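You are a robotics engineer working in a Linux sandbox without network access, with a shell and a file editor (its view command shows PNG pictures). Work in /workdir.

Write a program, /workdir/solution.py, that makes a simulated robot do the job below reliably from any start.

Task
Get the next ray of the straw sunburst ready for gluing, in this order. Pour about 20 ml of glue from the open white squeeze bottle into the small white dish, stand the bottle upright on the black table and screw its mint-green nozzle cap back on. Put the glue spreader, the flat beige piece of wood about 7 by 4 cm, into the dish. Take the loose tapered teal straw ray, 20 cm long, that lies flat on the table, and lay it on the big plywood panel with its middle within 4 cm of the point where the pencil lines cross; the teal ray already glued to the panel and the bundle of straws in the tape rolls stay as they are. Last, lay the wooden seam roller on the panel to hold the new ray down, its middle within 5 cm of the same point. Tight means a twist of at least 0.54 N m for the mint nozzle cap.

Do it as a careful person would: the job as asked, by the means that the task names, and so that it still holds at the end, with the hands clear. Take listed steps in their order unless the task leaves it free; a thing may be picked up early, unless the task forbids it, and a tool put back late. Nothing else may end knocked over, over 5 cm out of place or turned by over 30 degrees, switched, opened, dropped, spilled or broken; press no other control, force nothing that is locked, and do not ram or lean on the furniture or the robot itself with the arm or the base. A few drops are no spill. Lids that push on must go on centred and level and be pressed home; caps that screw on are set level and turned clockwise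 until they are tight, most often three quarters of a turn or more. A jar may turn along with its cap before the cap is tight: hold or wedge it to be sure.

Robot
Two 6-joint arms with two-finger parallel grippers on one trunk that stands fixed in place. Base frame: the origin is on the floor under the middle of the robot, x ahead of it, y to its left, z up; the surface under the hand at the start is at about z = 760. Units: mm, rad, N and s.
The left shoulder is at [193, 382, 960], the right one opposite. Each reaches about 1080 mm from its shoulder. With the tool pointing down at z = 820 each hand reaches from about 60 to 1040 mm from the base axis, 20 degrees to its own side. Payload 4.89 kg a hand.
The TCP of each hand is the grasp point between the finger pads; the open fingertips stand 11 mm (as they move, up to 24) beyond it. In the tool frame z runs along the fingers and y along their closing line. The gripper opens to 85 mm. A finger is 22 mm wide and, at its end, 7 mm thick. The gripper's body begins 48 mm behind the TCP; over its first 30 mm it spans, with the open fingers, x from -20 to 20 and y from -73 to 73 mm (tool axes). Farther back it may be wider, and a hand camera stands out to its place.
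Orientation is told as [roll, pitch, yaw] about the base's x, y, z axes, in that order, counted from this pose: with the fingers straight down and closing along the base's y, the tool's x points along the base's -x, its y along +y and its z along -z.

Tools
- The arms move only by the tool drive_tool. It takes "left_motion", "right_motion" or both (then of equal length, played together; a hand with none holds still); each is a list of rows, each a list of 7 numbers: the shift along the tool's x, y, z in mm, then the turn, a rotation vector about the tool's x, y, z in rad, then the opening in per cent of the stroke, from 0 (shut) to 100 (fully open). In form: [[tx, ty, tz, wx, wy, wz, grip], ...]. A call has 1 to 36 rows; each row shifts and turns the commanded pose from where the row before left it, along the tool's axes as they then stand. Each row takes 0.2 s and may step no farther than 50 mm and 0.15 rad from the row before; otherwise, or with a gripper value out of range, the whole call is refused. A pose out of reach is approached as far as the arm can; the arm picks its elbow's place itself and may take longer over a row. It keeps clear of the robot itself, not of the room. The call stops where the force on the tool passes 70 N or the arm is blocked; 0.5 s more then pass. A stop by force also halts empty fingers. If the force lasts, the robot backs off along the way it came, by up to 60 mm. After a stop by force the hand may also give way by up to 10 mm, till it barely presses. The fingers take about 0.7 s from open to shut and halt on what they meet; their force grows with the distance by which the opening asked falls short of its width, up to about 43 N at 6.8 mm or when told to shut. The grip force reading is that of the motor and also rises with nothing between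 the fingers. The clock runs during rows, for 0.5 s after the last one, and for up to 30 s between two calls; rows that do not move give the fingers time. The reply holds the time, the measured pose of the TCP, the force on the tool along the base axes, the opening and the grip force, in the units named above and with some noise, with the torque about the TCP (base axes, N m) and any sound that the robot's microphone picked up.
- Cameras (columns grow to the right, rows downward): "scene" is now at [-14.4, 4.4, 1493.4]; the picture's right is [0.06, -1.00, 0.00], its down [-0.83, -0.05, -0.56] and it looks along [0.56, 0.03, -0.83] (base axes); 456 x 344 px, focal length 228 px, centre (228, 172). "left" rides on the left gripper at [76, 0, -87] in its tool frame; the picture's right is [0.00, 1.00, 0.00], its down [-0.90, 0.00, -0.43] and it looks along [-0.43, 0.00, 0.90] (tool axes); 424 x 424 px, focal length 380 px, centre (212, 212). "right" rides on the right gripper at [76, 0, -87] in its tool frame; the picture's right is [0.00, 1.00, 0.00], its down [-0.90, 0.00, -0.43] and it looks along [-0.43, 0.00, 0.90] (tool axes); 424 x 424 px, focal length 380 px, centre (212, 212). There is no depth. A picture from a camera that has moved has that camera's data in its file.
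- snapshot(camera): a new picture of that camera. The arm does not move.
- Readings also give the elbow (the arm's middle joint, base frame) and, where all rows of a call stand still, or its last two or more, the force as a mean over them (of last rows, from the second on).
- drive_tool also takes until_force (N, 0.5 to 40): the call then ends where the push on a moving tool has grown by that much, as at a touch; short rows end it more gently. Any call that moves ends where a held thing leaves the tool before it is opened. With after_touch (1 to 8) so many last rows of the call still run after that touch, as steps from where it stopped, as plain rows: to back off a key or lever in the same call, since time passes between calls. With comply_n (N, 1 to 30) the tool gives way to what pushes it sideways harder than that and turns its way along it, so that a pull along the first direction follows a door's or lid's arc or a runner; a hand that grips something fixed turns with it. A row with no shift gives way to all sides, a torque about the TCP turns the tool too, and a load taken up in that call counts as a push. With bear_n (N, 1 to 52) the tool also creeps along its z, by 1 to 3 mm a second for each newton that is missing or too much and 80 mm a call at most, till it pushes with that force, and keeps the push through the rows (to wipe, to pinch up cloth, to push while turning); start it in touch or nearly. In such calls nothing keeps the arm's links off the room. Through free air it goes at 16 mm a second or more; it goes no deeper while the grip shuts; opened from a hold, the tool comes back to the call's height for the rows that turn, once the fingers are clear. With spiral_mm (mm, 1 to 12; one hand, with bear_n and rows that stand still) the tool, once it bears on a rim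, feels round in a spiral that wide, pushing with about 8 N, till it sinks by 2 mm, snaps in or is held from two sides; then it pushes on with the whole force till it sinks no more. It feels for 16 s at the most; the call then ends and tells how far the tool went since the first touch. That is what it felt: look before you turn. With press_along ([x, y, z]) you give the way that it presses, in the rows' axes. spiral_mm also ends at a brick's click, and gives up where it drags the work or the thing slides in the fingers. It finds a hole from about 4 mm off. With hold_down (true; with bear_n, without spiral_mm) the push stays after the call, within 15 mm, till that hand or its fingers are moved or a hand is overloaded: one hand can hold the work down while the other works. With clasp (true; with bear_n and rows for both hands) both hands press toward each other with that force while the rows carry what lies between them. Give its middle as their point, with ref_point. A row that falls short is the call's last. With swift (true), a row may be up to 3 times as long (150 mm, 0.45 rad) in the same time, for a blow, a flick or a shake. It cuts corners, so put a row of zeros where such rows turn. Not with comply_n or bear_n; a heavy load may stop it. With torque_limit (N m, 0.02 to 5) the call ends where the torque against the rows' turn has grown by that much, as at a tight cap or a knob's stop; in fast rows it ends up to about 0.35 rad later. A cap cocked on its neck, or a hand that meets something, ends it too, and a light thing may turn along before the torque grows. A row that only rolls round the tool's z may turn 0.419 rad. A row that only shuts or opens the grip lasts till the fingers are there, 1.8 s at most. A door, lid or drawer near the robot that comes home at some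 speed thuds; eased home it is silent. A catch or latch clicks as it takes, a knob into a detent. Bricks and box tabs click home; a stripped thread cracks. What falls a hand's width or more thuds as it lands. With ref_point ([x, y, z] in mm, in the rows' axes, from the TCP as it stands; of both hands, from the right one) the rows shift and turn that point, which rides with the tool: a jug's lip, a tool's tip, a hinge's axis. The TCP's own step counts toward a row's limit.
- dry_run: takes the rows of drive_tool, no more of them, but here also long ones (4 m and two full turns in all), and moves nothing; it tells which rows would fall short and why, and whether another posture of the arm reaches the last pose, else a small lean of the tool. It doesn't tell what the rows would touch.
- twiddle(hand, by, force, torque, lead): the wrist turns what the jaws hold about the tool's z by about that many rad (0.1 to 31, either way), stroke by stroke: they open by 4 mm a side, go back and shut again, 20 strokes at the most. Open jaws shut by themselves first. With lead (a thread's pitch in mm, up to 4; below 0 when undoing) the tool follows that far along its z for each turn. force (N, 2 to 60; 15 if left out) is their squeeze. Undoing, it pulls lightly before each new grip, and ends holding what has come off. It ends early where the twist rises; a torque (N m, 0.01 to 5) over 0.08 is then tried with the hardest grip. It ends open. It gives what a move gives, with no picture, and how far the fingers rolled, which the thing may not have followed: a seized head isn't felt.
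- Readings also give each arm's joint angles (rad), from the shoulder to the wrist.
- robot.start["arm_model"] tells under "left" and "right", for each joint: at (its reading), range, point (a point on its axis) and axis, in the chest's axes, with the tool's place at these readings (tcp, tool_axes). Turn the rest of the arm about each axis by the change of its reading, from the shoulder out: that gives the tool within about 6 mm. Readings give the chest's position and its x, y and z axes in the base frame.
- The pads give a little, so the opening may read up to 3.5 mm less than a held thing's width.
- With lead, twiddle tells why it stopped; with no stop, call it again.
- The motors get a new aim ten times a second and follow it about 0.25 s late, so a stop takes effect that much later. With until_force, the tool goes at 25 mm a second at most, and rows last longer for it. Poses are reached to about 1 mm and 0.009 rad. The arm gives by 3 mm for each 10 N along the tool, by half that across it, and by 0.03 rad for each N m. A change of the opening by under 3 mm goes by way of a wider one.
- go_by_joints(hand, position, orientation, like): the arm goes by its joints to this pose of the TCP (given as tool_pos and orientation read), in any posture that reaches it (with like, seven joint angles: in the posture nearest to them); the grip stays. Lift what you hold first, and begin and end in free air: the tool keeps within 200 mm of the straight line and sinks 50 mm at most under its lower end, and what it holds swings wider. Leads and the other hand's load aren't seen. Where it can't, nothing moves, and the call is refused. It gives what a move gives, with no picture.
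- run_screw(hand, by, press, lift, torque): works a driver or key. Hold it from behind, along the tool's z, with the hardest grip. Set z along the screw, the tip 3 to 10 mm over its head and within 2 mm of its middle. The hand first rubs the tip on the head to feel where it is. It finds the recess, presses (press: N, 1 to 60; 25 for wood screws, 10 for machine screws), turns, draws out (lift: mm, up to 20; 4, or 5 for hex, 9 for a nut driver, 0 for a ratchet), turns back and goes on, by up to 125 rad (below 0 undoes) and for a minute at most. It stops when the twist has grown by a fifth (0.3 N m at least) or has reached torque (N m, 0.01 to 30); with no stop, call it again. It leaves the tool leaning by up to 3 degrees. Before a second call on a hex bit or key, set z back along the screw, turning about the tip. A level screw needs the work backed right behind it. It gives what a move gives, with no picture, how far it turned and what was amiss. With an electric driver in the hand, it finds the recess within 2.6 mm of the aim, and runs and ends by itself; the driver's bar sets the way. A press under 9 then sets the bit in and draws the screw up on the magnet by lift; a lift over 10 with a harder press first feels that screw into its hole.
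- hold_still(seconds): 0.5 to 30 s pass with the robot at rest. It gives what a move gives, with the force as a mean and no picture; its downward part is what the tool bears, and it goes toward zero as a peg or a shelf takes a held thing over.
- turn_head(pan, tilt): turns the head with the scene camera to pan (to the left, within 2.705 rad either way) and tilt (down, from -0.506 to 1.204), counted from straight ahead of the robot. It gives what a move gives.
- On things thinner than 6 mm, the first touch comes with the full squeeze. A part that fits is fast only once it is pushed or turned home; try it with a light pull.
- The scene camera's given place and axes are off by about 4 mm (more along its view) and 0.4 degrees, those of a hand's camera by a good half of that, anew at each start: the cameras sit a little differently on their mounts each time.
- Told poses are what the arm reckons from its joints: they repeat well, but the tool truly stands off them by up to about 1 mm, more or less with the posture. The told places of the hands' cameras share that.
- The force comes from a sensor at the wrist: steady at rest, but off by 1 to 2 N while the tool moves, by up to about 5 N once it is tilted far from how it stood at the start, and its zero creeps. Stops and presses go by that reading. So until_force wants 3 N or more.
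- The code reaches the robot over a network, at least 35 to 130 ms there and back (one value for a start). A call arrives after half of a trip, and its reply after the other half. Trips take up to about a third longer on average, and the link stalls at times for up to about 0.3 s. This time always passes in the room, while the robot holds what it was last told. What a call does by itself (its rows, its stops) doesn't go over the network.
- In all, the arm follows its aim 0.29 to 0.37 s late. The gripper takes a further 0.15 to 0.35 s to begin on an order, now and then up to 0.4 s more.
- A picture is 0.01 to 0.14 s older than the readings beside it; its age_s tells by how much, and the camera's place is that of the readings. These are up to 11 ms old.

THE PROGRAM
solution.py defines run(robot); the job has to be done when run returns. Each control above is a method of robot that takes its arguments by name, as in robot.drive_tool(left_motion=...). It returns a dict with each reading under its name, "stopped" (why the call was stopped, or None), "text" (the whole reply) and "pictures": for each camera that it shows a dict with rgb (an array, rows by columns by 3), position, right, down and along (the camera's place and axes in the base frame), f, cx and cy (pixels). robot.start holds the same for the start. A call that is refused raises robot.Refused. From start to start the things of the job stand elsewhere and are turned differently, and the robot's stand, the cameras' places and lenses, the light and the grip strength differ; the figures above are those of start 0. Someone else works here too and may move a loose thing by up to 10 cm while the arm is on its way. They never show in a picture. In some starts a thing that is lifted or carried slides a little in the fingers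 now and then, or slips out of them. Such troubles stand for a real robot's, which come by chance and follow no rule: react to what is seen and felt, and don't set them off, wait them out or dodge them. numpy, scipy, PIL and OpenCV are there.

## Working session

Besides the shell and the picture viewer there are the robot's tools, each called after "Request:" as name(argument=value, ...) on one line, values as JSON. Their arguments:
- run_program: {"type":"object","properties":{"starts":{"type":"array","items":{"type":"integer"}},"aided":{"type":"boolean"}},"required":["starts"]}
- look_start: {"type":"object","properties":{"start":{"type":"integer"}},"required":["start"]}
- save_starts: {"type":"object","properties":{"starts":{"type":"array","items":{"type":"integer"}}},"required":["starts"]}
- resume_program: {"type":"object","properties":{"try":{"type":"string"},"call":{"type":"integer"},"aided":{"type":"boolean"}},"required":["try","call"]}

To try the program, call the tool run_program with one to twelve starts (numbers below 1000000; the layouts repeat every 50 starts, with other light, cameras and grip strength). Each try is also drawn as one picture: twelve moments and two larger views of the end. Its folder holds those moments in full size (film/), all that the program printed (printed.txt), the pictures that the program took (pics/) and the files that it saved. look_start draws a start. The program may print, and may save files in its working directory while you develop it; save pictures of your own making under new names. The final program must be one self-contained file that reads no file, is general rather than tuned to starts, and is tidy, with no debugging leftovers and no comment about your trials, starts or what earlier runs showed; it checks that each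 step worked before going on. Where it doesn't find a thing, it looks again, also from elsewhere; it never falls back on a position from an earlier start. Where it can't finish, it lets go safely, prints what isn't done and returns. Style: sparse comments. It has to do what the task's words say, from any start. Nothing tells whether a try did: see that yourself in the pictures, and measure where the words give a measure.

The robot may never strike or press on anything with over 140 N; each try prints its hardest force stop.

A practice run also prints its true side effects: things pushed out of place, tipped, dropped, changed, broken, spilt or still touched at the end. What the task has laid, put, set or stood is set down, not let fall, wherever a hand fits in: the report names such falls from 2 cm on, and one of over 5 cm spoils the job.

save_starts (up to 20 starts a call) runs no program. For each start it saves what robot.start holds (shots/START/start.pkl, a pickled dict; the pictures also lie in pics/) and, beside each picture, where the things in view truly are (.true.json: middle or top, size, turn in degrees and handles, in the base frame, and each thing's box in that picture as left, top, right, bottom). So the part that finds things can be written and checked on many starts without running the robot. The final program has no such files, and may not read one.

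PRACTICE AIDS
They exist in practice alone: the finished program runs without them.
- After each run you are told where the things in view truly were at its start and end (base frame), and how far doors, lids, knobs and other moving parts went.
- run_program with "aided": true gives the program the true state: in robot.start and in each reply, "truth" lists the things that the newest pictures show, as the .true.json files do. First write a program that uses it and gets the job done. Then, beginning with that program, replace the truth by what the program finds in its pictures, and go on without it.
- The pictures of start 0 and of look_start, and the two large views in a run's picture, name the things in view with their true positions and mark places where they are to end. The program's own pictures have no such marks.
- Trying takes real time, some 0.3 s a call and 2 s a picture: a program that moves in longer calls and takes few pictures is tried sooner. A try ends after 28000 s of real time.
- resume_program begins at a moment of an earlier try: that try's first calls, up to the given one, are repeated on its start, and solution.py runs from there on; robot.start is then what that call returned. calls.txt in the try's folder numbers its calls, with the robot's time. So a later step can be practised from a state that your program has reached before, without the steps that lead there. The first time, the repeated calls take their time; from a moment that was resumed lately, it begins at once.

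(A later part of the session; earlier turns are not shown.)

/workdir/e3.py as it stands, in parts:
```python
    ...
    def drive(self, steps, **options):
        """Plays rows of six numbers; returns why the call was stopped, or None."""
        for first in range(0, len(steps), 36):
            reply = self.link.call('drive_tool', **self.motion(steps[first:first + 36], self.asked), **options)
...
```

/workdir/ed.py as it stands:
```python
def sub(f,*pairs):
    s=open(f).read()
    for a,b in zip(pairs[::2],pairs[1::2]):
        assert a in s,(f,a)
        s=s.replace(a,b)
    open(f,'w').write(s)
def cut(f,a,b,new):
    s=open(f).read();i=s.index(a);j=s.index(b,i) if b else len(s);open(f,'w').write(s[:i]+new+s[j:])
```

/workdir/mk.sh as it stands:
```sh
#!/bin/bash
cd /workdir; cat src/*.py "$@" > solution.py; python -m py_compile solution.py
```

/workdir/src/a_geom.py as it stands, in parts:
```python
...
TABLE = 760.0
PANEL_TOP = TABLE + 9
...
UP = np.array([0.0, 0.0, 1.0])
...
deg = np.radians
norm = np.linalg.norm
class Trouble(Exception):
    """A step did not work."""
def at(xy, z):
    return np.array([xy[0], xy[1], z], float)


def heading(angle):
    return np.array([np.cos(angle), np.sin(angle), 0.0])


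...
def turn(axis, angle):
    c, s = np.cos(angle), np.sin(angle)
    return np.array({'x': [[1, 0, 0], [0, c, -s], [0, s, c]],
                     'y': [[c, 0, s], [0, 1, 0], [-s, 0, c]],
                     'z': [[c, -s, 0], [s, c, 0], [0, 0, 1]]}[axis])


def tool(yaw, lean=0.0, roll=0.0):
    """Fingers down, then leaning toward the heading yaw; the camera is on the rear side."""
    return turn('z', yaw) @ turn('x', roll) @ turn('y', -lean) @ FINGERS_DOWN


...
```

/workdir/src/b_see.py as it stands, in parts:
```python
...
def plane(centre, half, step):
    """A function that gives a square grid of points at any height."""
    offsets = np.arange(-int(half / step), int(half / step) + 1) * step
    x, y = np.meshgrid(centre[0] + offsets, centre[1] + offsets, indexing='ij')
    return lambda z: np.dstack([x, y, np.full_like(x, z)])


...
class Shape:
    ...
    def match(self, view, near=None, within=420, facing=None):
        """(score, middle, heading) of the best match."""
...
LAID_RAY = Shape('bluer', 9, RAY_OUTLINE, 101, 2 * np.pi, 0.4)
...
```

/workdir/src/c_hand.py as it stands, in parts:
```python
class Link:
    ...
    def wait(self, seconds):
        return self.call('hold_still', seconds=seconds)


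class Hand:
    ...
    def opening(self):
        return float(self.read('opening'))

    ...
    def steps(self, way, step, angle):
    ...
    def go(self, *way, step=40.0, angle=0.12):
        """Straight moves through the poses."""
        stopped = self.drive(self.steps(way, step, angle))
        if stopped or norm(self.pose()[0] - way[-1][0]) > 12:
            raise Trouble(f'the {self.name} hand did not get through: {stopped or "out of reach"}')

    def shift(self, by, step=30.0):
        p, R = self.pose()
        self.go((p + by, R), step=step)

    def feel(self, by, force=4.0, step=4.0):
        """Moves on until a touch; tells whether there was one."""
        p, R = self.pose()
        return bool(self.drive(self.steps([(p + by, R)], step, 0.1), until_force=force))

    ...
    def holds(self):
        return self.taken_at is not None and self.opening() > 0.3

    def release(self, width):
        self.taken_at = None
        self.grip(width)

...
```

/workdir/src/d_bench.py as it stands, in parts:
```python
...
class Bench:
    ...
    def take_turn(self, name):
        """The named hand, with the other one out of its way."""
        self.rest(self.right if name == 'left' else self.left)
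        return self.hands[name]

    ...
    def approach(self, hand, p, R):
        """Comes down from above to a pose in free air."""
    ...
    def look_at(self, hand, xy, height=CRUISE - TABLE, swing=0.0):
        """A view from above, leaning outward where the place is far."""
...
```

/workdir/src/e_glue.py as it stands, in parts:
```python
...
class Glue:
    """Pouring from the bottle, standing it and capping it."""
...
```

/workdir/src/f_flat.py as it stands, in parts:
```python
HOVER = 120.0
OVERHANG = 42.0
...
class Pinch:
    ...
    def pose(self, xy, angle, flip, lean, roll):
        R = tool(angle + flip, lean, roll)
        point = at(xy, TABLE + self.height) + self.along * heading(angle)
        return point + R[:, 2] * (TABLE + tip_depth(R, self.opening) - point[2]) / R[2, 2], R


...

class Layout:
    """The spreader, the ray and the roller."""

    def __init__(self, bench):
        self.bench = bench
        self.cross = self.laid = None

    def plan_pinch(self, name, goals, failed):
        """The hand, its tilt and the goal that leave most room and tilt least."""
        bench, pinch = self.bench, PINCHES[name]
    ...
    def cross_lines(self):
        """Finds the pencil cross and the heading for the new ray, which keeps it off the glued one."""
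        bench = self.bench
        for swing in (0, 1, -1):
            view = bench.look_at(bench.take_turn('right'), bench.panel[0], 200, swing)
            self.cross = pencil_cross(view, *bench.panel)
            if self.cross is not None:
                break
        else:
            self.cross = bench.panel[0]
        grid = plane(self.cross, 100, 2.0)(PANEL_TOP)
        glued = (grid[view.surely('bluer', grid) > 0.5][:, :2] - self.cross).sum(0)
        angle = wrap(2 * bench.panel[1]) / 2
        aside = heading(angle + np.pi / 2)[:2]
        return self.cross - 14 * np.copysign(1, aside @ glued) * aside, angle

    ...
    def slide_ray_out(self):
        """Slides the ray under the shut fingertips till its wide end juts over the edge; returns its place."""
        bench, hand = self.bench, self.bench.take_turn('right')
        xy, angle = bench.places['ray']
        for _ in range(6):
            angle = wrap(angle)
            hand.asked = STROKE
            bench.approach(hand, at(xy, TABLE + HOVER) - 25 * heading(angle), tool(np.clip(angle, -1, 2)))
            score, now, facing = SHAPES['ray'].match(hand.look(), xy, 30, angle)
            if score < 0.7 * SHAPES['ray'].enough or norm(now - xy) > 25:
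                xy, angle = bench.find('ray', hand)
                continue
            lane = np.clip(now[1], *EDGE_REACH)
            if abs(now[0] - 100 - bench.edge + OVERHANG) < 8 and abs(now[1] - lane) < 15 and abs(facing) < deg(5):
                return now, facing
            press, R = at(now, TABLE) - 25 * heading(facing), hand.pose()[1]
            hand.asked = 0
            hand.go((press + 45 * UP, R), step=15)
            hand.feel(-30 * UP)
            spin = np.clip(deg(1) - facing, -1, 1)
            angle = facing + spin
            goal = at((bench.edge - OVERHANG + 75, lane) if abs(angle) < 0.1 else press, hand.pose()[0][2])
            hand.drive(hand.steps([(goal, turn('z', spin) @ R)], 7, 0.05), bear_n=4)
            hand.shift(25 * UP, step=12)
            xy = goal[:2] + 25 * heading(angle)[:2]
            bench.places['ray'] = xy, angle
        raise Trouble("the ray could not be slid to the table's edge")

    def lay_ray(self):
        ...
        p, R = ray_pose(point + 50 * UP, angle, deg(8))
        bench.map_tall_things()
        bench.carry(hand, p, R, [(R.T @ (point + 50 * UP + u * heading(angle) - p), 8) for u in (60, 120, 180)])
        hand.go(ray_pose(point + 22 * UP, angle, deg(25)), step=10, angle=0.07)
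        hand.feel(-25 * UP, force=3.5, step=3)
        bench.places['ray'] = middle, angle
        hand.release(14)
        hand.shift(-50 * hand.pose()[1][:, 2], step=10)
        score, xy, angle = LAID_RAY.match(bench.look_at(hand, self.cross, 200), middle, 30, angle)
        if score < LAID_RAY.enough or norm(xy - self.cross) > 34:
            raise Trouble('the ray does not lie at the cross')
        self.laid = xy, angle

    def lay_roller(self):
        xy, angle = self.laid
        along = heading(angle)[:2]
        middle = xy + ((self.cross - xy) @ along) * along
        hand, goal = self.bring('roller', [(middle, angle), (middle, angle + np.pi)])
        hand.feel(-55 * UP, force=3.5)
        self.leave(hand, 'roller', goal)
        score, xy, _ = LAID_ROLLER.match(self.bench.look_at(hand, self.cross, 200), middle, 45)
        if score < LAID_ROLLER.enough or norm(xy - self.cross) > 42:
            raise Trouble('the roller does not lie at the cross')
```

View /workdir/tmp.png

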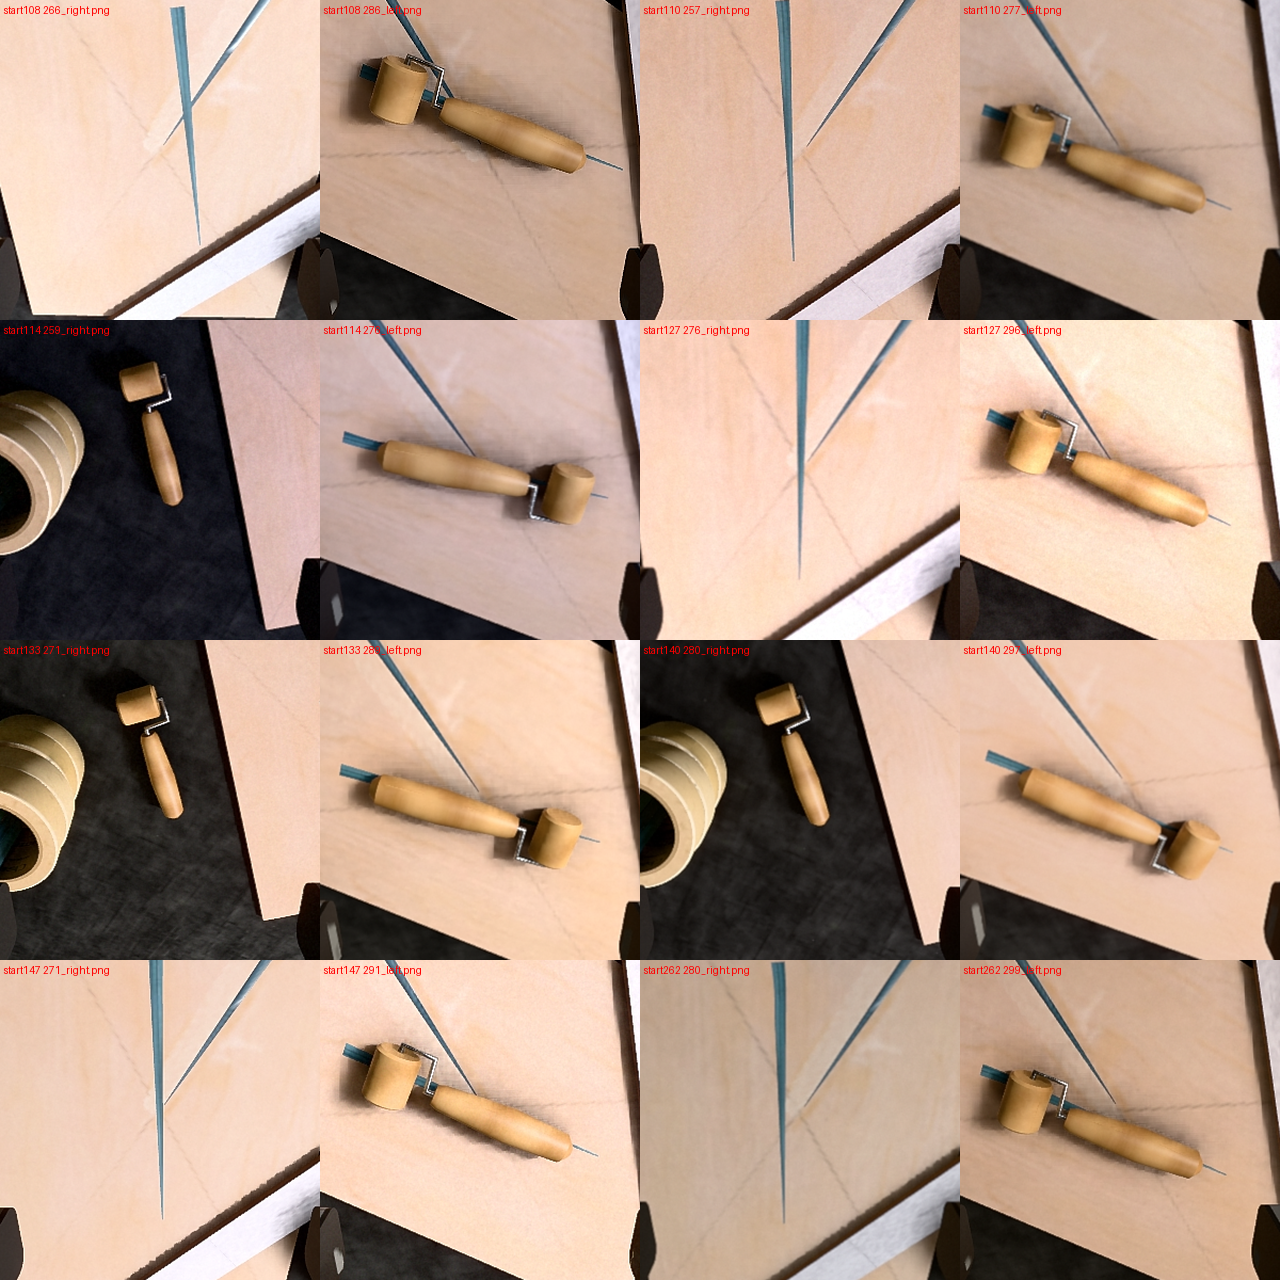

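```bash
cd /workdir; sed -i 's/1030<d\[.position.\]\[2\]<1070 and norm(v.aim()-panel\[0\])<90/1020<d["position"][2]<1075 and norm(v.aim()-panel[0])<110 and int(f[-13:-10])>150/' cr.py; python3 cr.py | grep -E "108|133|88|52"; ls runs/030_start108/pics/*right.png | tail -8; head -2 runs/030_start108/log.txt
```

```text
_start52 236_right.png [752.33 252.33] [750. 252.] 147 [-52.  -9.] 69 [-44. -12.]
_start74 246_right.png [750.   154.33] [749. 151.] 133 [-35. -31.] 62 [-46. -13.]
_start88 230_right.png [705.67 247.67] [705. 251.] 115 [-63. -18.] 65 [-47. -13.]
start108 234_right.png [705.67 250.  ] [699. 248.] 137 [-30. -34.] 61 [-47. -13.]
start127 244_right.png [652. 250.] [650. 252.] 132 [-52. -13.] 56 [-50. -14.]
start133 239_right.png [757. 201.] [750. 198.] 125 [-58. -16.] 77 [-40. -11.]
start140 247_right.png [752.33 149.67] [751. 149.] 111 [-63. -17.] 65 [-46. -13.]
start147 239_right.png [649.67 252.33] [650. 251.] 114 [-63. -17.] 66 [-46. -13.]
runs/030_start108/pics/133_right.png
runs/030_start108/pics/137_right.png
runs/030_start108/pics/142_right.png
runs/030_start108/pics/234_right.png
runs/030_start108/pics/242_right.png
runs/030_start108/pics/244_right.png
runs/030_start108/pics/250_right.png
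runs/030_start108/pics/266_right.png
   match 0.90 [705.67 250.  ] 45
  [16 t58] right.feel [] -> False [430.4 -20.5 771.6] 0.0[ WARN:0@8.465] global loadsave.cpp:1063 imwrite_ Unsupported depth image for selected encoder is fallbacked to CV_8U.
```

```bash
cd /workdir; cat > /tmp/p.py <<'EOF'
import sys; sys.path.insert(0,'/workdir')
from ed import *
f='src/f_flat.py'
sub(f,'grid = plane(self.cross, 100, 2.0)(PANEL_TOP)','grid = plane(self.cross, 70, 2.0)(PANEL_TOP)',
'self.cross - 14 * np.copysign','self.cross - 17 * np.copysign',
'''class Layout:
''','''def drag_ray(hand, xy, angle, level, goal, spin):
    """Slides and turns the ray under the shut fingertips, which press on its wider half."""
    R = hand.pose()[1]
    hand.asked = 0
    hand.go((at(xy, level + 45) - 25 * heading(angle), R), step=15)
    hand.feel(-30 * UP)
    end = at(goal, hand.pose()[0][2]) - 25 * heading(angle + spin)
    hand.drive(hand.steps([(end, turn('z', spin) @ R)], 7, 0.05), bear_n=4)
    hand.shift(25 * UP, step=12)


class Layout:
''',
'''        """Slides the ray under the shut fingertips till its wide end juts over the edge; returns its place."""''',
'''        """Slides the ray till its wide end juts over the table's edge; returns its place."""''')
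cut(f,"            press, R = at(now, TABLE)","            bench.places['ray'] = xy, angle",'''            spin = np.clip(deg(1) - facing, -1, 1)
            angle = facing + spin
            xy = np.array([bench.edge - OVERHANG + 100, lane]) if abs(angle) < 0.1 else now
            drag_ray(hand, now, facing, TABLE, xy, spin)
''')
cut(f,"        score, xy, angle = LAID_RAY.match","    def lay_roller",'''        self.laid = self.settle_ray(middle, angle)

    def settle_ray(self, middle, angle):
        """Checks the laid ray, and slides it home if it lies too far off; returns its place."""
        bench, hand = self.bench, self.bench.right
        for _ in range(4):
            score, xy, facing = LAID_RAY.match(bench.look_at(hand, self.cross, 200), middle, 60, angle)
            if score < LAID_RAY.enough:
                hand = bench.take_turn('left')
            elif norm(xy - self.cross) < 30:
                return xy, facing
            else:
                hand = bench.take_turn('left')
                bench.approach(hand, at(xy, TABLE + HOVER), tool(facing))
                drag_ray(hand, xy, facing, PANEL_TOP, middle, angle - facing)
        raise Trouble('the ray does not lie at the cross')

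''')
EOF
python3 /tmp/p.py; awk 'length>120{print FILENAME": "FNR}' src/*.py
cat > t8.py <<'EOF'


_so=Glue.screw_on
def _screw(self):
    if not hasattr(self,'dropped'):
        self.dropped=1;h=self.left;h.shift(42*UP,step=25);h.release(52);h.link.wait(1)
        raise Trouble('TEST cap let fall')
    return _so(self)
Glue.screw_on=_screw
_sh=Hand.shift
def _shift(self,by,step=30.0):
    if self.name=='right' and self.holds() and self.opening()<3 and abs(by[2]-55)<.1 and not hasattr(self,'dropped'):
        self.dropped=1;_sh(self,36*UP,10);self.release(8);self.link.wait(1);_sh(self,19*UP,10)
        raise Trouble('TEST ray let fall')
    return _sh(self,by,step)
Hand.shift=_shift
_cl=Layout.cross_lines
def _c(self):
    m,a=_cl(self);self.true_middle=m
    return m+np.array([22.,-22.]),a
Layout.cross_lines=_c
_sr=Layout.settle_ray
Layout.settle_ray=lambda self,m,a:_sr(self,self.true_middle,a)
EOF
./mk.sh dev.py t8.py; sed -n '/def slide_ray_out/,/def lay_roller/p' src/f_flat.py
```

```text
    def slide_ray_out(self):
        """Slides the ray till its wide end juts over the table's edge; returns its place."""
        bench, hand = self.bench, self.bench.take_turn('right')
        xy, angle = bench.places['ray']
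        for _ in range(6):
            angle = wrap(angle)
            hand.asked = STROKE
            bench.approach(hand, at(xy, TABLE + HOVER) - 25 * heading(angle), tool(np.clip(angle, -1, 2)))
            score, now, facing = SHAPES['ray'].match(hand.look(), xy, 30, angle)
            if score < 0.7 * SHAPES['ray'].enough or norm(now - xy) > 25:
                xy, angle = bench.find('ray', hand)
                continue
            lane = np.clip(now[1], *EDGE_REACH)
            if abs(now[0] - 100 - bench.edge + OVERHANG) < 8 and abs(now[1] - lane) < 15 and abs(facing) < deg(5):
                return now, facing
            spin = np.clip(deg(1) - facing, -1, 1)
            angle = facing + spin
            xy = np.array([bench.edge - OVERHANG + 100, lane]) if abs(angle) < 0.1 else now
            drag_ray(hand, now, facing, TABLE, xy, spin)
            bench.places['ray'] = xy, angle
        raise Trouble("the ray could not be slid to the table's edge")

    def lay_ray(self):
        bench, hand = self.bench, self.bench.right
        if self.cross is None:
            self.laid = self.cross_lines()
        self.clear_ray()
        xy, angle = self.slide_ray_out()
        point = at(xy, TABLE) - 84 * heading(angle)
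        p, R = ray_pose(point, angle, deg(90))
        hand.asked = 30
        hand.travel((p - 42 * R[:, 2] + 130 * UP, R))
        hand.go((p - 42 * R[:, 2], R), step=25)
        hand.go((p, R), step=14)
        if not hand.take(0.3, 3):
            raise Trouble('the ray was not gripped')
        # On edge, the ray carries its own weight without bending.
        hand.go(*(ray_pose(point + 6 * UP, angle, roll) for roll in deg([80, 65, 50, 35, 20, 8])), angle=0.07)
        hand.shift(55 * UP, step=10)
        middle, angle = self.laid
        point = at(middle, PANEL_TOP) - 84 * heading(angle)
        p, R = ray_pose(point + 50 * UP, angle, deg(8))
        bench.map_tall_things()
        bench.carry(hand, p, R, [(R.T @ (point + 50 * UP + u * heading(angle) - p), 8) for u in (60, 120, 180)])
        hand.go(ray_pose(point + 22 * UP, angle, deg(25)), step=10, angle=0.07)
        hand.feel(-25 * UP, force=3.5, step=3)
        bench.places['ray'] = middle, angle
        hand.release(14)
        hand.shift(-50 * hand.pose()[1][:, 2], step=10)
        self.laid = self.settle_ray(middle, angle)

    def settle_ray(self, middle, angle):
        """Checks the laid ray, and slides it home if it lies too far off; returns its place."""
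        bench, hand = self.bench, self.bench.right
        for _ in range(4):
            score, xy, facing = LAID_RAY.match(bench.look_at(hand, self.cross, 200), middle, 60, angle)
            if score < LAID_RAY.enough:
                hand = bench.take_turn('left')
            elif norm(xy - self.cross) < 30:
                return xy, facing
            else:
                hand = bench.take_turn('left')
                bench.approach(hand, at(xy, TABLE + HOVER), tool(facing))
                drag_ray(hand, xy, facing, PANEL_TOP, middle, angle - facing)
        raise Trouble('the ray does not lie at the cross')

    def lay_roller(self):
```

Request:
run_program(starts=[103,116,129,142], aided=true)

```text
start 103: the program ran to its end; ended at 726 s after 395 calls; force stops 0; side effects: spreader doesn't lie flat; picture: runs/031_start103/film.png
truly, at the start (base frame, mm): white glue bottle middle [486.0, 466.0, 833.0], turned 22.0 degrees; white glue dish middle [757.0, 577.0, 774.0], turned 76.0 degrees; black work table top [760.0, 150.0, 760.0], turned 90.0 degrees; veneer glue spreader middle [796.0, 457.0, 762.0], turned 150.0 degrees; cut teal ray middle [600.0, -180.0, 760.0], its own corners [[700.0, -184.0, 760.0], [500.0, -171.0, 760.0], [500.0, -180.0, 760.0], [700.0, -185.0, 760.0]], 100% lying open; pencilled plywood panel middle [699.0, 149.0, 765.0], turned 135.0 degrees; wooden seam roller middle [780.0, -41.0, 773.0], turned 135.0 degrees; veneer slip middle [584.0, -66.0, 760.0], turned 92.0 degrees; mint nozzle cap middle [510.0, 370.0, 786.0], turned 90.0 degrees; masking tape roll middle [656.0, 390.0, 814.0], turned -70.0 degrees; seam roller wheel middle [738.0, -92.0, 775.0], turned to -1.4 degrees (shut 0.0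, open 360.0); straw sliver middle [654.0, 389.0, 787.0], its own corners [[674.0, 356.0, 760.0], [632.0, 418.0, 817.0], [635.0, 420.0, 817.0], [677.0, 358.0, 760.0]], 100% lying open; masking tape roll middle [656.0, 389.0, 778.0], turned 160.0 degrees; masking tape roll middle [850.0, -160.0, 886.0], turned 70.0 degrees; straw sliver middle [675.0, 396.0, 761.0], its own corners [[687.0, 374.0, 760.0], [669.0, 420.0, 760.0], [664.0, 418.0, 760.0], [681.0, 372.0, 760.0]], 100% lying open; white straightedge middle [672.0, 280.0, 773.0], turned 90.0 degrees
truly, at the end (base frame, mm): white glue bottle middle [500.0, 205.0, 833.0], turned -35.0 degrees; white glue dish middle [757.0, 577.0, 774.0], turned 76.0 degrees; black work table top [760.0, 150.0, 760.0], turned 90.0 degrees; veneer glue spreader middle [774.0, 510.0, 777.0], turned 86.0 degrees; cut teal ray middle [600.0, -180.0, 760.0], its own corners [[700.0, -184.0, 760.0], [500.0, -171.0, 760.0], [500.0, -180.0, 760.0], [700.0, -185.0, 760.0]], 100% lying open; pencilled plywood panel middle [699.0, 149.0, 765.0], turned 135.0 degrees; wooden seam roller middle [780.0, -41.0, 773.0], turned 135.0 degrees; press hand wheel middle [591.0, 885.0, 1016.0], turned to 0.0 degrees (shut 0.0, open 2088.0); red glue brush middle [570.0, 625.0, 764.0], turned 6.0 degrees; small hammer middle [604.0, -305.0, 771.0], turned 28.0 degrees; press platen middle [585.0, 885.0, 858.0], slid to 0.0 (shut 0.0, open 58.0)
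truly, parts that move: seam roller wheel turns from 0 (shut) to 360 (open) degrees: -1.4 at the start, -1.4 to -1.4 on the way, -1.4 at the end; press hand wheel turns from 0 (shut) to 2088 (open) degrees: 0 at the start, 0 to 0 on the way, 0 at the end; press platen slides from 0 (shut) to 58 (open) mm: 0 at the start, 0 to 0 on the way, 0 at the end
Trouble: TEST cap let fall.
   [243] STOP stopped in row 13 (left hand): the held thing left the tool; the commanded pose is now the measured one
Trouble: the left hand did not get through: stopped in row 13 (left hand): the held thing left the tool; the commanded pose is now the measured one.
Trouble: the spreader was not found.
Trouble: the spreader was not found.
Trouble: the spreader was not found.
Not done: put the spreader in the dish; lay the ray; lay the roller on the ray.

start 116: the program ran to its end; ended at 661 s after 339 calls; force stops 0; side effects: none; picture: runs/031_start116/film.png
truly, at the start (base frame, mm): white glue bottle middle [528.0, 509.0, 833.0], turned 69.0 degrees; white glue dish middle [787.0, 564.0, 774.0], turned -80.0 degrees; black work table top [760.0, 150.0, 760.0], turned 90.0 degrees; veneer glue spreader middle [810.0, 430.0, 762.0], turned 90.0 degrees; cut teal ray middle [600.0, -180.0, 760.0], its own corners [[700.0, -184.0, 760.0], [500.0, -171.0, 760.0], [500.0, -180.0, 760.0], [700.0, -185.0, 760.0]], 100% lying open; pencilled plywood panel middle [699.0, 149.0, 765.0], turned 135.0 degrees; wooden seam roller middle [780.0, -41.0, 773.0], turned 135.0 degrees; veneer slip middle [584.0, -66.0, 760.0], turned 92.0 degrees; seam roller wheel middle [738.0, -92.0, 775.0], turned to -1.4 degrees (shut 0.0, open 360.0); masking tape roll middle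 [850.0, -160.0, 886.0], turned 70.0 degrees; masking tape roll middle [656.0, 390.0, 814.0], turned -70.0 degrees; masking tape roll middle [851.0, -158.0, 850.0], turned -30.0 degrees; press hand wheel middle [591.0, 885.0, 1016.0], turned to 0.0 degrees (shut 0.0, open 2088.0); red glue brush middle [570.0, 625.0, 764.0], turned 6.0 degrees; mint nozzle cap middle [510.0, 370.0, 786.0], turned 90.0 degrees; straw sliver middle [654.0, 389.0, 787.0], its own corners [[674.0, 356.0, 760.0], [632.0, 418.0, 817.0], [635.0, 420.0, 817.0], [677.0, 358.0, 760.0]], 100% lying open
truly, at the end (base frame, mm): white glue bottle middle [503.0, 217.0, 833.0], turned 34.0 degrees; white glue dish middle [787.0, 564.0, 774.0], turned -80.0 degrees; black work table top [760.0, 150.0, 760.0], turned 90.0 degrees; cut teal ray middle [712.0, 139.0, 769.0], its own corners [[783.0, 209.0, 769.0], [644.0, 65.0, 769.0], [638.0, 72.0, 769.0], [782.0, 210.0, 769.0]], 100% lying open; pencilled plywood panel middle [699.0, 149.0, 765.0], turned 135.0 degrees; wooden seam roller middle [717.0, 134.0, 783.0], turned -43.0 degrees; mint nozzle cap middle [503.0, 217.0, 919.0], turned 0.0 degrees; seam roller wheel middle [758.0, 186.0, 784.0], turned to -4.1 degrees (shut 0.0, open 360.0); white straightedge middle [672.0, 280.0, 773.0], turned 90.0 degrees; masking tape roll middle [656.0, 390.0, 814.0], turned -70.0 degrees; masking tape roll middle [656.0, 389.0, 778.0], turned 160.0 degrees; masking tape roll middle [850.0, -160.0, 886.0], turned 70.0 degrees; long teal straw middle [877.0, -150.0, 884.0], its own corners [[823.0, -142.0, 760.0], [944.0, -167.0, 1001.0], [944.0, -159.0, 1001.0], [823.0, -134.0, 761.0]], 82% lying open; masking tape roll middle [851.0, -158.0, 850.0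], turned -30.0 degrees; long teal straw middle [884.0, -163.0, 892.0], its own corners [[814.0, -151.0, 760.0], [972.0, -187.0, 1011.0], [974.0, -179.0, 1011.0], [816.0, -143.0, 760.0]], 93% lying open; masking tape roll middle [849.0, -162.0, 814.0], turned -130.0 degrees
truly, parts that move: seam roller wheel turns from 0 (shut) to 360 (open) degrees: -1.4 at the start, -4.1 to -1.4 on the way, -4.1 at the end; press hand wheel turns from 0 (shut) to 2088 (open) degrees: 0 at the start, 0 to 0 on the way, 0 at the end; press platen slides from 0 (shut) to 58 (open) mm: 0 at the start, 0 to 0 on the way, 0 at the end
Trouble: TEST cap let fall.
Trouble: TEST ray let fall.
All done.

start 129: the program ran to its end; ended at 737 s after 408 calls; force stops 0; side effects: none; picture: runs/031_start129/film.png
truly, at the start (base frame, mm): white glue bottle middle [523.0, 582.0, 833.0], turned 53.0 degrees; white glue dish middle [700.0, 615.0, 774.0], turned 37.0 degrees; black work table top [710.0, 200.0, 760.0], turned 90.0 degrees; veneer glue spreader middle [760.0, 480.0, 762.0], turned 90.0 degrees; cut teal ray middle [550.0, -130.0, 760.0], its own corners [[650.0, -134.0, 760.0], [450.0, -121.0, 760.0], [450.0, -130.0, 760.0], [650.0, -135.0, 760.0]], 100% lying open; pencilled plywood panel middle [649.0, 199.0, 765.0], turned 135.0 degrees; wooden seam roller middle [730.0, 9.0, 773.0], turned 135.0 degrees; red glue brush middle [520.0, 675.0, 764.0], turned 6.0 degrees; masking tape roll middle [606.0, 440.0, 814.0], turned -70.0 degrees; veneer slip middle [534.0, -16.0, 760.0], turned 92.0 degrees; straw sliver middle [604.0, 439.0, 787.0], its own corners [[624.0, 406.0, 760.0], [582.0, 468.0, 817.0], [585.0, 470.0, 817.0], [627.0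, 408.0, 760.0]], 100% lying open; mint nozzle cap middle [460.0, 420.0, 786.0], turned 90.0 degrees; masking tape roll middle [606.0, 439.0, 778.0], turned 160.0 degrees; press platen middle [535.0, 935.0, 858.0], slid to 0.0 (shut 0.0, open 58.0); straw sliver middle [625.0, 446.0, 761.0], its own corners [[637.0, 424.0, 760.0], [619.0, 470.0, 760.0], [614.0, 468.0, 760.0], [631.0, 422.0, 760.0]], 100% lying open; seam roller wheel middle [688.0, -42.0, 775.0], turned to -1.4 degrees (shut 0.0, open 360.0)
truly, at the end (base frame, mm): white glue bottle middle [445.0, 270.0, 833.0], turned -31.0 degrees; white glue dish middle [699.0, 617.0, 774.0], turned 36.0 degrees; black work table top [710.0, 200.0, 760.0], turned 90.0 degrees; veneer glue spreader middle [700.0, 618.0, 774.0], turned 180.0 degrees; cut teal ray middle [662.0, 188.0, 769.0], its own corners [[733.0, 259.0, 769.0], [588.0, 121.0, 769.0], [595.0, 115.0, 769.0], [734.0, 258.0, 769.0]], 100% lying open; pencilled plywood panel middle [649.0, 199.0, 765.0], turned 135.0 degrees; wooden seam roller middle [663.0, 176.0, 783.0], turned -47.0 degrees; mint nozzle cap middle [445.0, 270.0, 919.0], turned 9.0 degrees; seam roller wheel middle [707.0, 226.0, 784.0], turned to -3.0 degrees (shut 0.0, open 360.0); white straightedge middle [622.0, 330.0, 773.0], turned 90.0 degrees; masking tape roll middle [606.0, 440.0, 814.0], turned -70.0 degrees; masking tape roll middle [606.0, 439.0, 778.0], turned 160.0 degrees; masking tape roll middle [800.0, -110.0, 886.0], turned 70.0 degrees; long teal straw middle [827.0, -100.0, 884.0], its own corners [[773.0, -92.0, 760.0], [894.0, -117.0, 1001.0], [894.0, -109.0, 1001.0], [773.0, -84.0, 761.0]], 82% lying open; masking tape roll middle [801.0, -108.0,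 850.0], turned -30.0 degrees; long teal straw middle [834.0, -113.0, 892.0], its own corners [[764.0, -101.0, 760.0], [922.0, -137.0, 1011.0], [924.0, -129.0, 1011.0], [766.0, -93.0, 760.0]], 93% lying open
truly, parts that move: press platen slides from 0 (shut) to 58 (open) mm: 0 at the start, 0 to 0 on the way, 0 at the end; seam roller wheel turns from 0 (shut) to 360 (open) degrees: -1.4 at the start, -3 to -1.4 on the way, -3 at the end; press hand wheel turns from 0 (shut) to 2088 (open) degrees: 0 at the start, 0 to 0 on the way, 0 at the end
Trouble: TEST cap let fall.
   [228] STOP stopped in row 16 (left hand): the held thing left the tool; the commanded pose is now the measured one
Trouble: the left hand did not get through: stopped in row 16 (left hand): the held thing left the tool; the commanded pose is now the measured one.
Trouble: the spreader could not be picked up.
Trouble: TEST ray let fall.
All done.

start 142: the program ran to its end; ended at 616 s after 312 calls; force stops 0; side effects: none; picture: runs/031_start142/film.png
truly, at the start (base frame, mm): white glue bottle middle [502.0, 639.0, 833.0], turned -25.0 degrees; white glue dish middle [706.0, 652.0, 774.0], turned -152.0 degrees; black work table top [710.0, 250.0, 760.0], turned 90.0 degrees; cut teal ray middle [550.0, -80.0, 760.0], its own corners [[650.0, -84.0, 760.0], [450.0, -71.0, 760.0], [450.0, -80.0, 760.0], [650.0, -85.0, 760.0]], 100% lying open; pencilled plywood panel middle [649.0, 249.0, 765.0], turned 135.0 degrees; wooden seam roller middle [730.0, 59.0, 773.0], turned 135.0 degrees; veneer slip middle [534.0, 34.0, 760.0], turned 92.0 degrees; seam roller wheel middle [688.0, 8.0, 775.0], turned to -1.4 degrees (shut 0.0, open 360.0)
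truly, at the end (base frame, mm): white glue bottle middle [451.0, 312.0, 833.0], turned -115.0 degrees; white glue dish middle [706.0, 652.0, 774.0], turned -152.0 degrees; black work table top [710.0, 250.0, 760.0], turned 90.0 degrees; veneer glue spreader middle [706.0, 653.0, 776.0], turned 1.0 degrees; cut teal ray middle [665.0, 240.0, 769.0], its own corners [[734.0, 312.0, 769.0], [593.0, 171.0, 769.0], [599.0, 164.0, 769.0], [735.0, 311.0, 769.0]], 100% lying open; pencilled plywood panel middle [649.0, 249.0, 765.0], turned 135.0 degrees; wooden seam roller middle [664.0, 234.0, 783.0], turned -44.0 degrees; mint nozzle cap middle [451.0, 312.0, 919.0], turned 22.0 degrees; seam roller wheel middle [706.0, 286.0, 784.0], turned to -7.9 degrees (shut 0.0, open 360.0); white straightedge middle [622.0, 380.0, 773.0], turned 90.0 degrees; masking tape roll middle [606.0, 490.0, 814.0], turned -70.0 degrees; masking tape roll middle [606.0, 489.0, 778.0], turned 160.0 degrees; masking tape roll middle [800.0, -60.0, 886.0], turned 70.0 degrees; long teal straw middle [827.0, -50.0, 884.0], its own corners [[773.0, -42.0, 760.0], [894.0, -67.0, 1001.0], [894.0, -59.0, 1001.0], [773.0, -34.0, 761.0]], 82% lying open; masking tape roll middle [801.0, -58.0, 850.0], turned -30.0 degrees; long teal straw middle [834.0, -63.0, 892.0], its own corners [[764.0, -51.0, 760.0], [922.0, -87.0, 1011.0], [924.0, -79.0, 1011.0], [766.0, -43.0, 760.0]], 93% lying open
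truly, parts that move: seam roller wheel turns from 0 (shut) to 360 (open) degrees: -1.4 at the start, -7.9 to -1.4 on the way, -7.9 at the end; press hand wheel turns from 0 (shut) to 2088 (open) degrees: 0 at the start, 0 to 0 on the way, 0 at the end; press platen slides from 0 (shut) to 58 (open) mm: 0 at the start, 0 to 0 on the way, 0 at the end
Trouble: TEST cap let fall.
Trouble: TEST ray let fall.
All done.
```

```bash
cd /workdir; grep -n -B12 -A22 "left the tool" runs/031_start103/log.txt | cut -c1-170 | head -60; echo ======; grep -n -B8 -A62 "STOP.*left the tool" runs/031_start129/log.txt | cut -c1-170; grep -n "^24[0-4]\|^ *24[0-4]" runs/031_start103/calls.txt | cut -c1-200
```

```text
87-  [223 t367] left.twist [0.04, 0.02] -> None [500.2 205.2 918.3] 42.1
88-   wait 0.5 tq 0.84 t 368
89-  [225 t370] left.grip [60] -> 60.1 [500.  205.4 918.3] 60.1
90-  [227 t372] right.grip [85.0] -> 85.0 [496.2 200.2 803.3] 85.0
91-   match dish 0.96 [756.01 578.92] 0
92-   match spreader 0.98 [794.23 458.98] 152
93-   plan move the spreader (left (0 0 0) 0) cost 0
94-   match spreader 0.97 [796.23 454.98] 152
95-  [239 t398] left.feel [] -> True [796.7 455.2 781.2] 48.0
96-  [241 t400] left.grip [0] -> 31.6 [796.9 455.2 784.3] 31.6
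97-   [242] truth spreader [794. 456. 803.] 153.0 1 off [ 2. -1. 22.]
98-   plan carry it (-2.65 0 0) cost 0
99:   [243] STOP stopped in row 13 (left hand): the held thing left the tool; the commanded pose is now the measured one
100-   [243] truth spreader [774. 510. 777.] 86.0 27 off [ 4.  2. 50.]
101:Trouble: the left hand did not get through: stopped in row 13 (left hand): the held thing left the tool; the commanded pose is now the measured one.
102-  [244 t406] left.grip [16.0] -> 16.0 [778.2 511.6 826.2] 16.0
103-  [248 t414] right.grip [85.0] -> 85.0 [ 348.7 -479.6 1139.6] 85.0
104-   match dish 0.94 [755.35 579.59] 0
105-   match spreader 0.73 [776.23 514.98] 80
106-   match spreader 0.68 [777.23 515.98] 83
107-   match spreader 0.76 [772.23 512.98] 85
108-   match spreader 0.74 [773. 515.] 85
109-   match spreader 0.64 [498. 276.] 0
110-   match spreader 0.62 [793. 866.] 33
111-   match spreader 0.55 [895. 218.] 136
112-   match spreader 0.54 [696. 879.] 150
113-   match spreader 0.78 [500. 225.] 20
114-   match spreader 0.54 [946. 785.] -2
115-   match spreader 0.37 [ 434. 1109.] 58
116-   match spreader 0.56 [ 888. -118.] 14
117-   match spreader 0.54 [662. -46.] 43
118-   match spreader 0.59 [ 907. -148.] 4
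119-   match spreader 0.59 [ 540. -356.] 128
120-Trouble: the spreader was not found.
121-  [282 t478] left.grip [85.0] -> 85.0 [ 380.   600.3 1139.8] 85.0
122-  [283 t479] right.grip [85.0] -> 85.0 [ 512.  -312.1 1091. ] 85.0
123-   match dish 0.95 [756.01 579.59] 0
======
94-   match spreader 0.97 [762.95 483.8 ] 92
95-   plan move the spreader (left (3.14 0 0) 0) cost 0
96-   match spreader 0.97 [763.95 477.8 ] 92
97-  [224 t399] left.feel [] -> True [764.3 477.6 781.5] 48.0
98-   [226] truth spreader [764. 481. 762.] 92.0 0 off [ 0. -4. 22.]
99-  [226 t402] left.grip [0] -> 31.6 [764.3 477.3 783.8] 31.6
100-   [227] truth spreader [764. 482. 804.] 92.0 0 off [ 0. -4. 22.]
101-   plan carry it (4.67 0 0) cost 0
102:   [228] STOP stopped in row 16 (left hand): the held thing left the tool; the commanded pose is now the measured one
103-   [228] truth spreader [736. 543. 762.] -168.0 0 off [  4. -11.  64.]
104-Trouble: the left hand did not get through: stopped in row 16 (left hand): the held thing left the tool; the commanded pose is now the measured one.
105-  [229 t408] left.grip [16.0] -> 16.0 [740.3 531.7 825.8] 16.0
106-  [233 t416] right.grip [85.0] -> 84.8 [ 350.  -479.7 1138.9] 84.8
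107-   match dish 0.96 [701.56 619.38] 0
108-   match spreader 0.97 [736.95 545.8 ] 13
109-   plan move the spreader (left (0 0 0) 0) cost 5
110-   match spreader 0.96 [736.95 545.8 ] 13
111-  [241 t426] left.feel [] -> True [736.3 545.  806.7] 48.4
112-   match spreader 0.96 [736.95 546.8 ] 14
113-   plan move the spreader (left (0 -0.209 0) 0) cost 18
114-   match spreader 0.96 [736.95 545.8 ] 13
115-  [249 t436] left.feel [] -> True [741.1 546.7 803.9] 48.4
116-   match spreader 0.97 [736.95 546.8 ] 13
117-   plan move the spreader (left (0 0.209 0) 0) cost 21
118-   match spreader 0.97 [737.95 545.8 ] 14
119-  [257 t447] left.feel [] -> True [733.8 544.3 803.3] 48.4
120-   match spreader 0.96 [736.95 545.8 ] 13
121-   plan move the spreader (left (0 -0.419 0) 0) cost 28
122-   match spreader 0.96 [736.95 545.8 ] 13
123-  [265 t459] left.feel [] -> True [747.3 548.2 798.4] 48.4
124-   match spreader 0.96 [737.95 546.8 ] 13
125-   plan move the spreader (left (0 0.419 0) 0) cost 41
126-   match spreader 0.96 [737.95 545.8 ] 13
127-  [273 t472] left.feel [] -> True [728.6 543.9 807.8] 48.4
128-Trouble: the spreader could not be picked up.
129-  [275 t475] left.grip [64.4] -> 64.4 [680.7 534.1 894.5] 64.4
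130-  [279 t481] right.grip [85.0] -> 84.8 [ 349.9 -479.7 1138.5] 84.8
131-   match dish 0.97 [700.9  620.72] 0
132-   match spreader 0.97 [737.95 546.8 ] 13
133-   plan move the spreader (left (0 0 0) 0) cost 4
134-   match spreader 0.96 [736.95 545.8 ] 13
135-  [287 t490] left.feel [] -> True [737.2 545.2 801.8] 48.4
136-   match spreader 0.97 [736.95 546.8 ] 13
137-   plan move the spreader (left (0 -0.209 0) 0) cost 16
138-   match spreader 0.96 [736.95 545.8 ] 13
139-  [295 t501] left.feel [] -> True [741.3 546.3 799.8] 48.4
140-   match spreader 0.97 [736.95 546.8 ] 13
141-   plan move the spreader (left (0 0.209 0) 0) cost 19
142-   match spreader 0.96 [736.95 545.8 ] 13
143-  [303 t511] left.feel [] -> True [732.4 543.9 802.9] 48.4
144-   match spreader 0.97 [736.95 546.8 ] 13
145-   plan move the spreader (left (0 -0.419 0) 0) cost 27
146-   match spreader 0.96 [736.95 545.8 ] 13
147-  [311 t524] left.feel [] -> True [747.5 548.1 784. ] 48.4
148-  [313 t527] left.grip [0] -> 31.6 [747.2 547.9 786. ] 31.6
149-   [314] truth spreader [734. 545. 804.] -167.0 0 off [14.  3. 24.]
150-   plan carry it (-0.225 0 0) cost 0
151-   [315] truth spreader [698. 621. 805.] -180.0 0 off [13.  0. 24.]
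152-   rim [700.78 620.04] 1.00
153-   held [699.11 623.37] [700.9  620.72 806.5 ]
154-   [317] truth spreader [699. 618. 781.] -180.0 0 off [13.  0. 24.]
155-   [318] truth spreader [700. 618. 774.] 180.0 4 off [12.  0. 31.]
156-  [318 t534] left.grip [44] -> 44.4 [712.3 618.  805.4] 44.4
157-   match spreader 0.49 [739.9  616.72] 81
158-   match roller 0.90 [733.6    4.33] 226
159-   match ray 0.98 [ 549.55 -128.44] 357
160-   match ray 0.96 [ 549.55 -129.44] -3
161-  [335 t570] right.feel [] -> True [ 524.4 -127.9  784.5] 0.0
162-   [336] truth ray [ 458. -130.  760.] None None off [-26.   0.  25.]
163-   match ray 0.94 [ 455.4  -129.44] 1
164-  [343 t585] right.grip [0] -> 1.3 [ 364.5 -115.5  760.6] 1.3
240:240 398.6 s drive_tool
241:241 399.8 s drive_tool
242:242 401.2 s drive_tool
243:243 404.5 s drive_tool
244:244 405.7 s drive_tool
```

```bash
cd /workdir; ls runs/031_start103/pics/*.png | tail -62 | head -22 | xargs -n1 basename | tr '\n' ' '; echo; ls runs/031_start129/pics/*.png | xargs -n1 basename | tr '\n' ' ' | cut -c700-1500
```

```text
222_left.png 263_left.png 266_left.png 268_left.png 282_left.png 284_left.png 286_left.png 288_left.png 290_left.png 293_left.png 295_left.png 297_left.png 299_left.png 301_left.png 303_left.png 306_left.png 309_right.png 311_right.png 313_right.png 315_right.png 321_left.png 323_left.png 
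ht.png 133_right.png 138_right.png 153_left.png 156_left.png 158_left.png 163_left.png 187_left.png 190_left.png 192_left.png 197_left.png 239_left.png 241_left.png 243_left.png 253_left.png 255_left.png 269_left.png 271_left.png 274_left.png 280_left.png 282_left.png 288_left.png 290_left.png 297_left.png 299_left.png 305_left.png 307_left.png 318_left.png 320_left.png 322_left.png 328_left.png 331_left.png 337_left.png 339_left.png 345_left.png 347_left.png 355_left.png 361_left.png 366_right.png 369_right.png 371_right.png 373_right.png 379_right.png 396_right.png 399_right.png 401_right.png 407_right.png 422_right.png 433_left.png 437_right.png 440_left.png 453_left.png 
```

```bash
cd /workdir; python3 -c "
from PIL import Image
fs=['103/pics/284','103/pics/286','103/pics/288','103/pics/290','129/pics/269','129/pics/271']
im=Image.new('RGB',(424*3,848))
for i,f in enumerate(fs): im.paste(Image.open('runs/031_start%s_left.png'%f),(424*(i%3),424*(i//3)))
im.save('tmp.png')"
```

```text
(no output)
```

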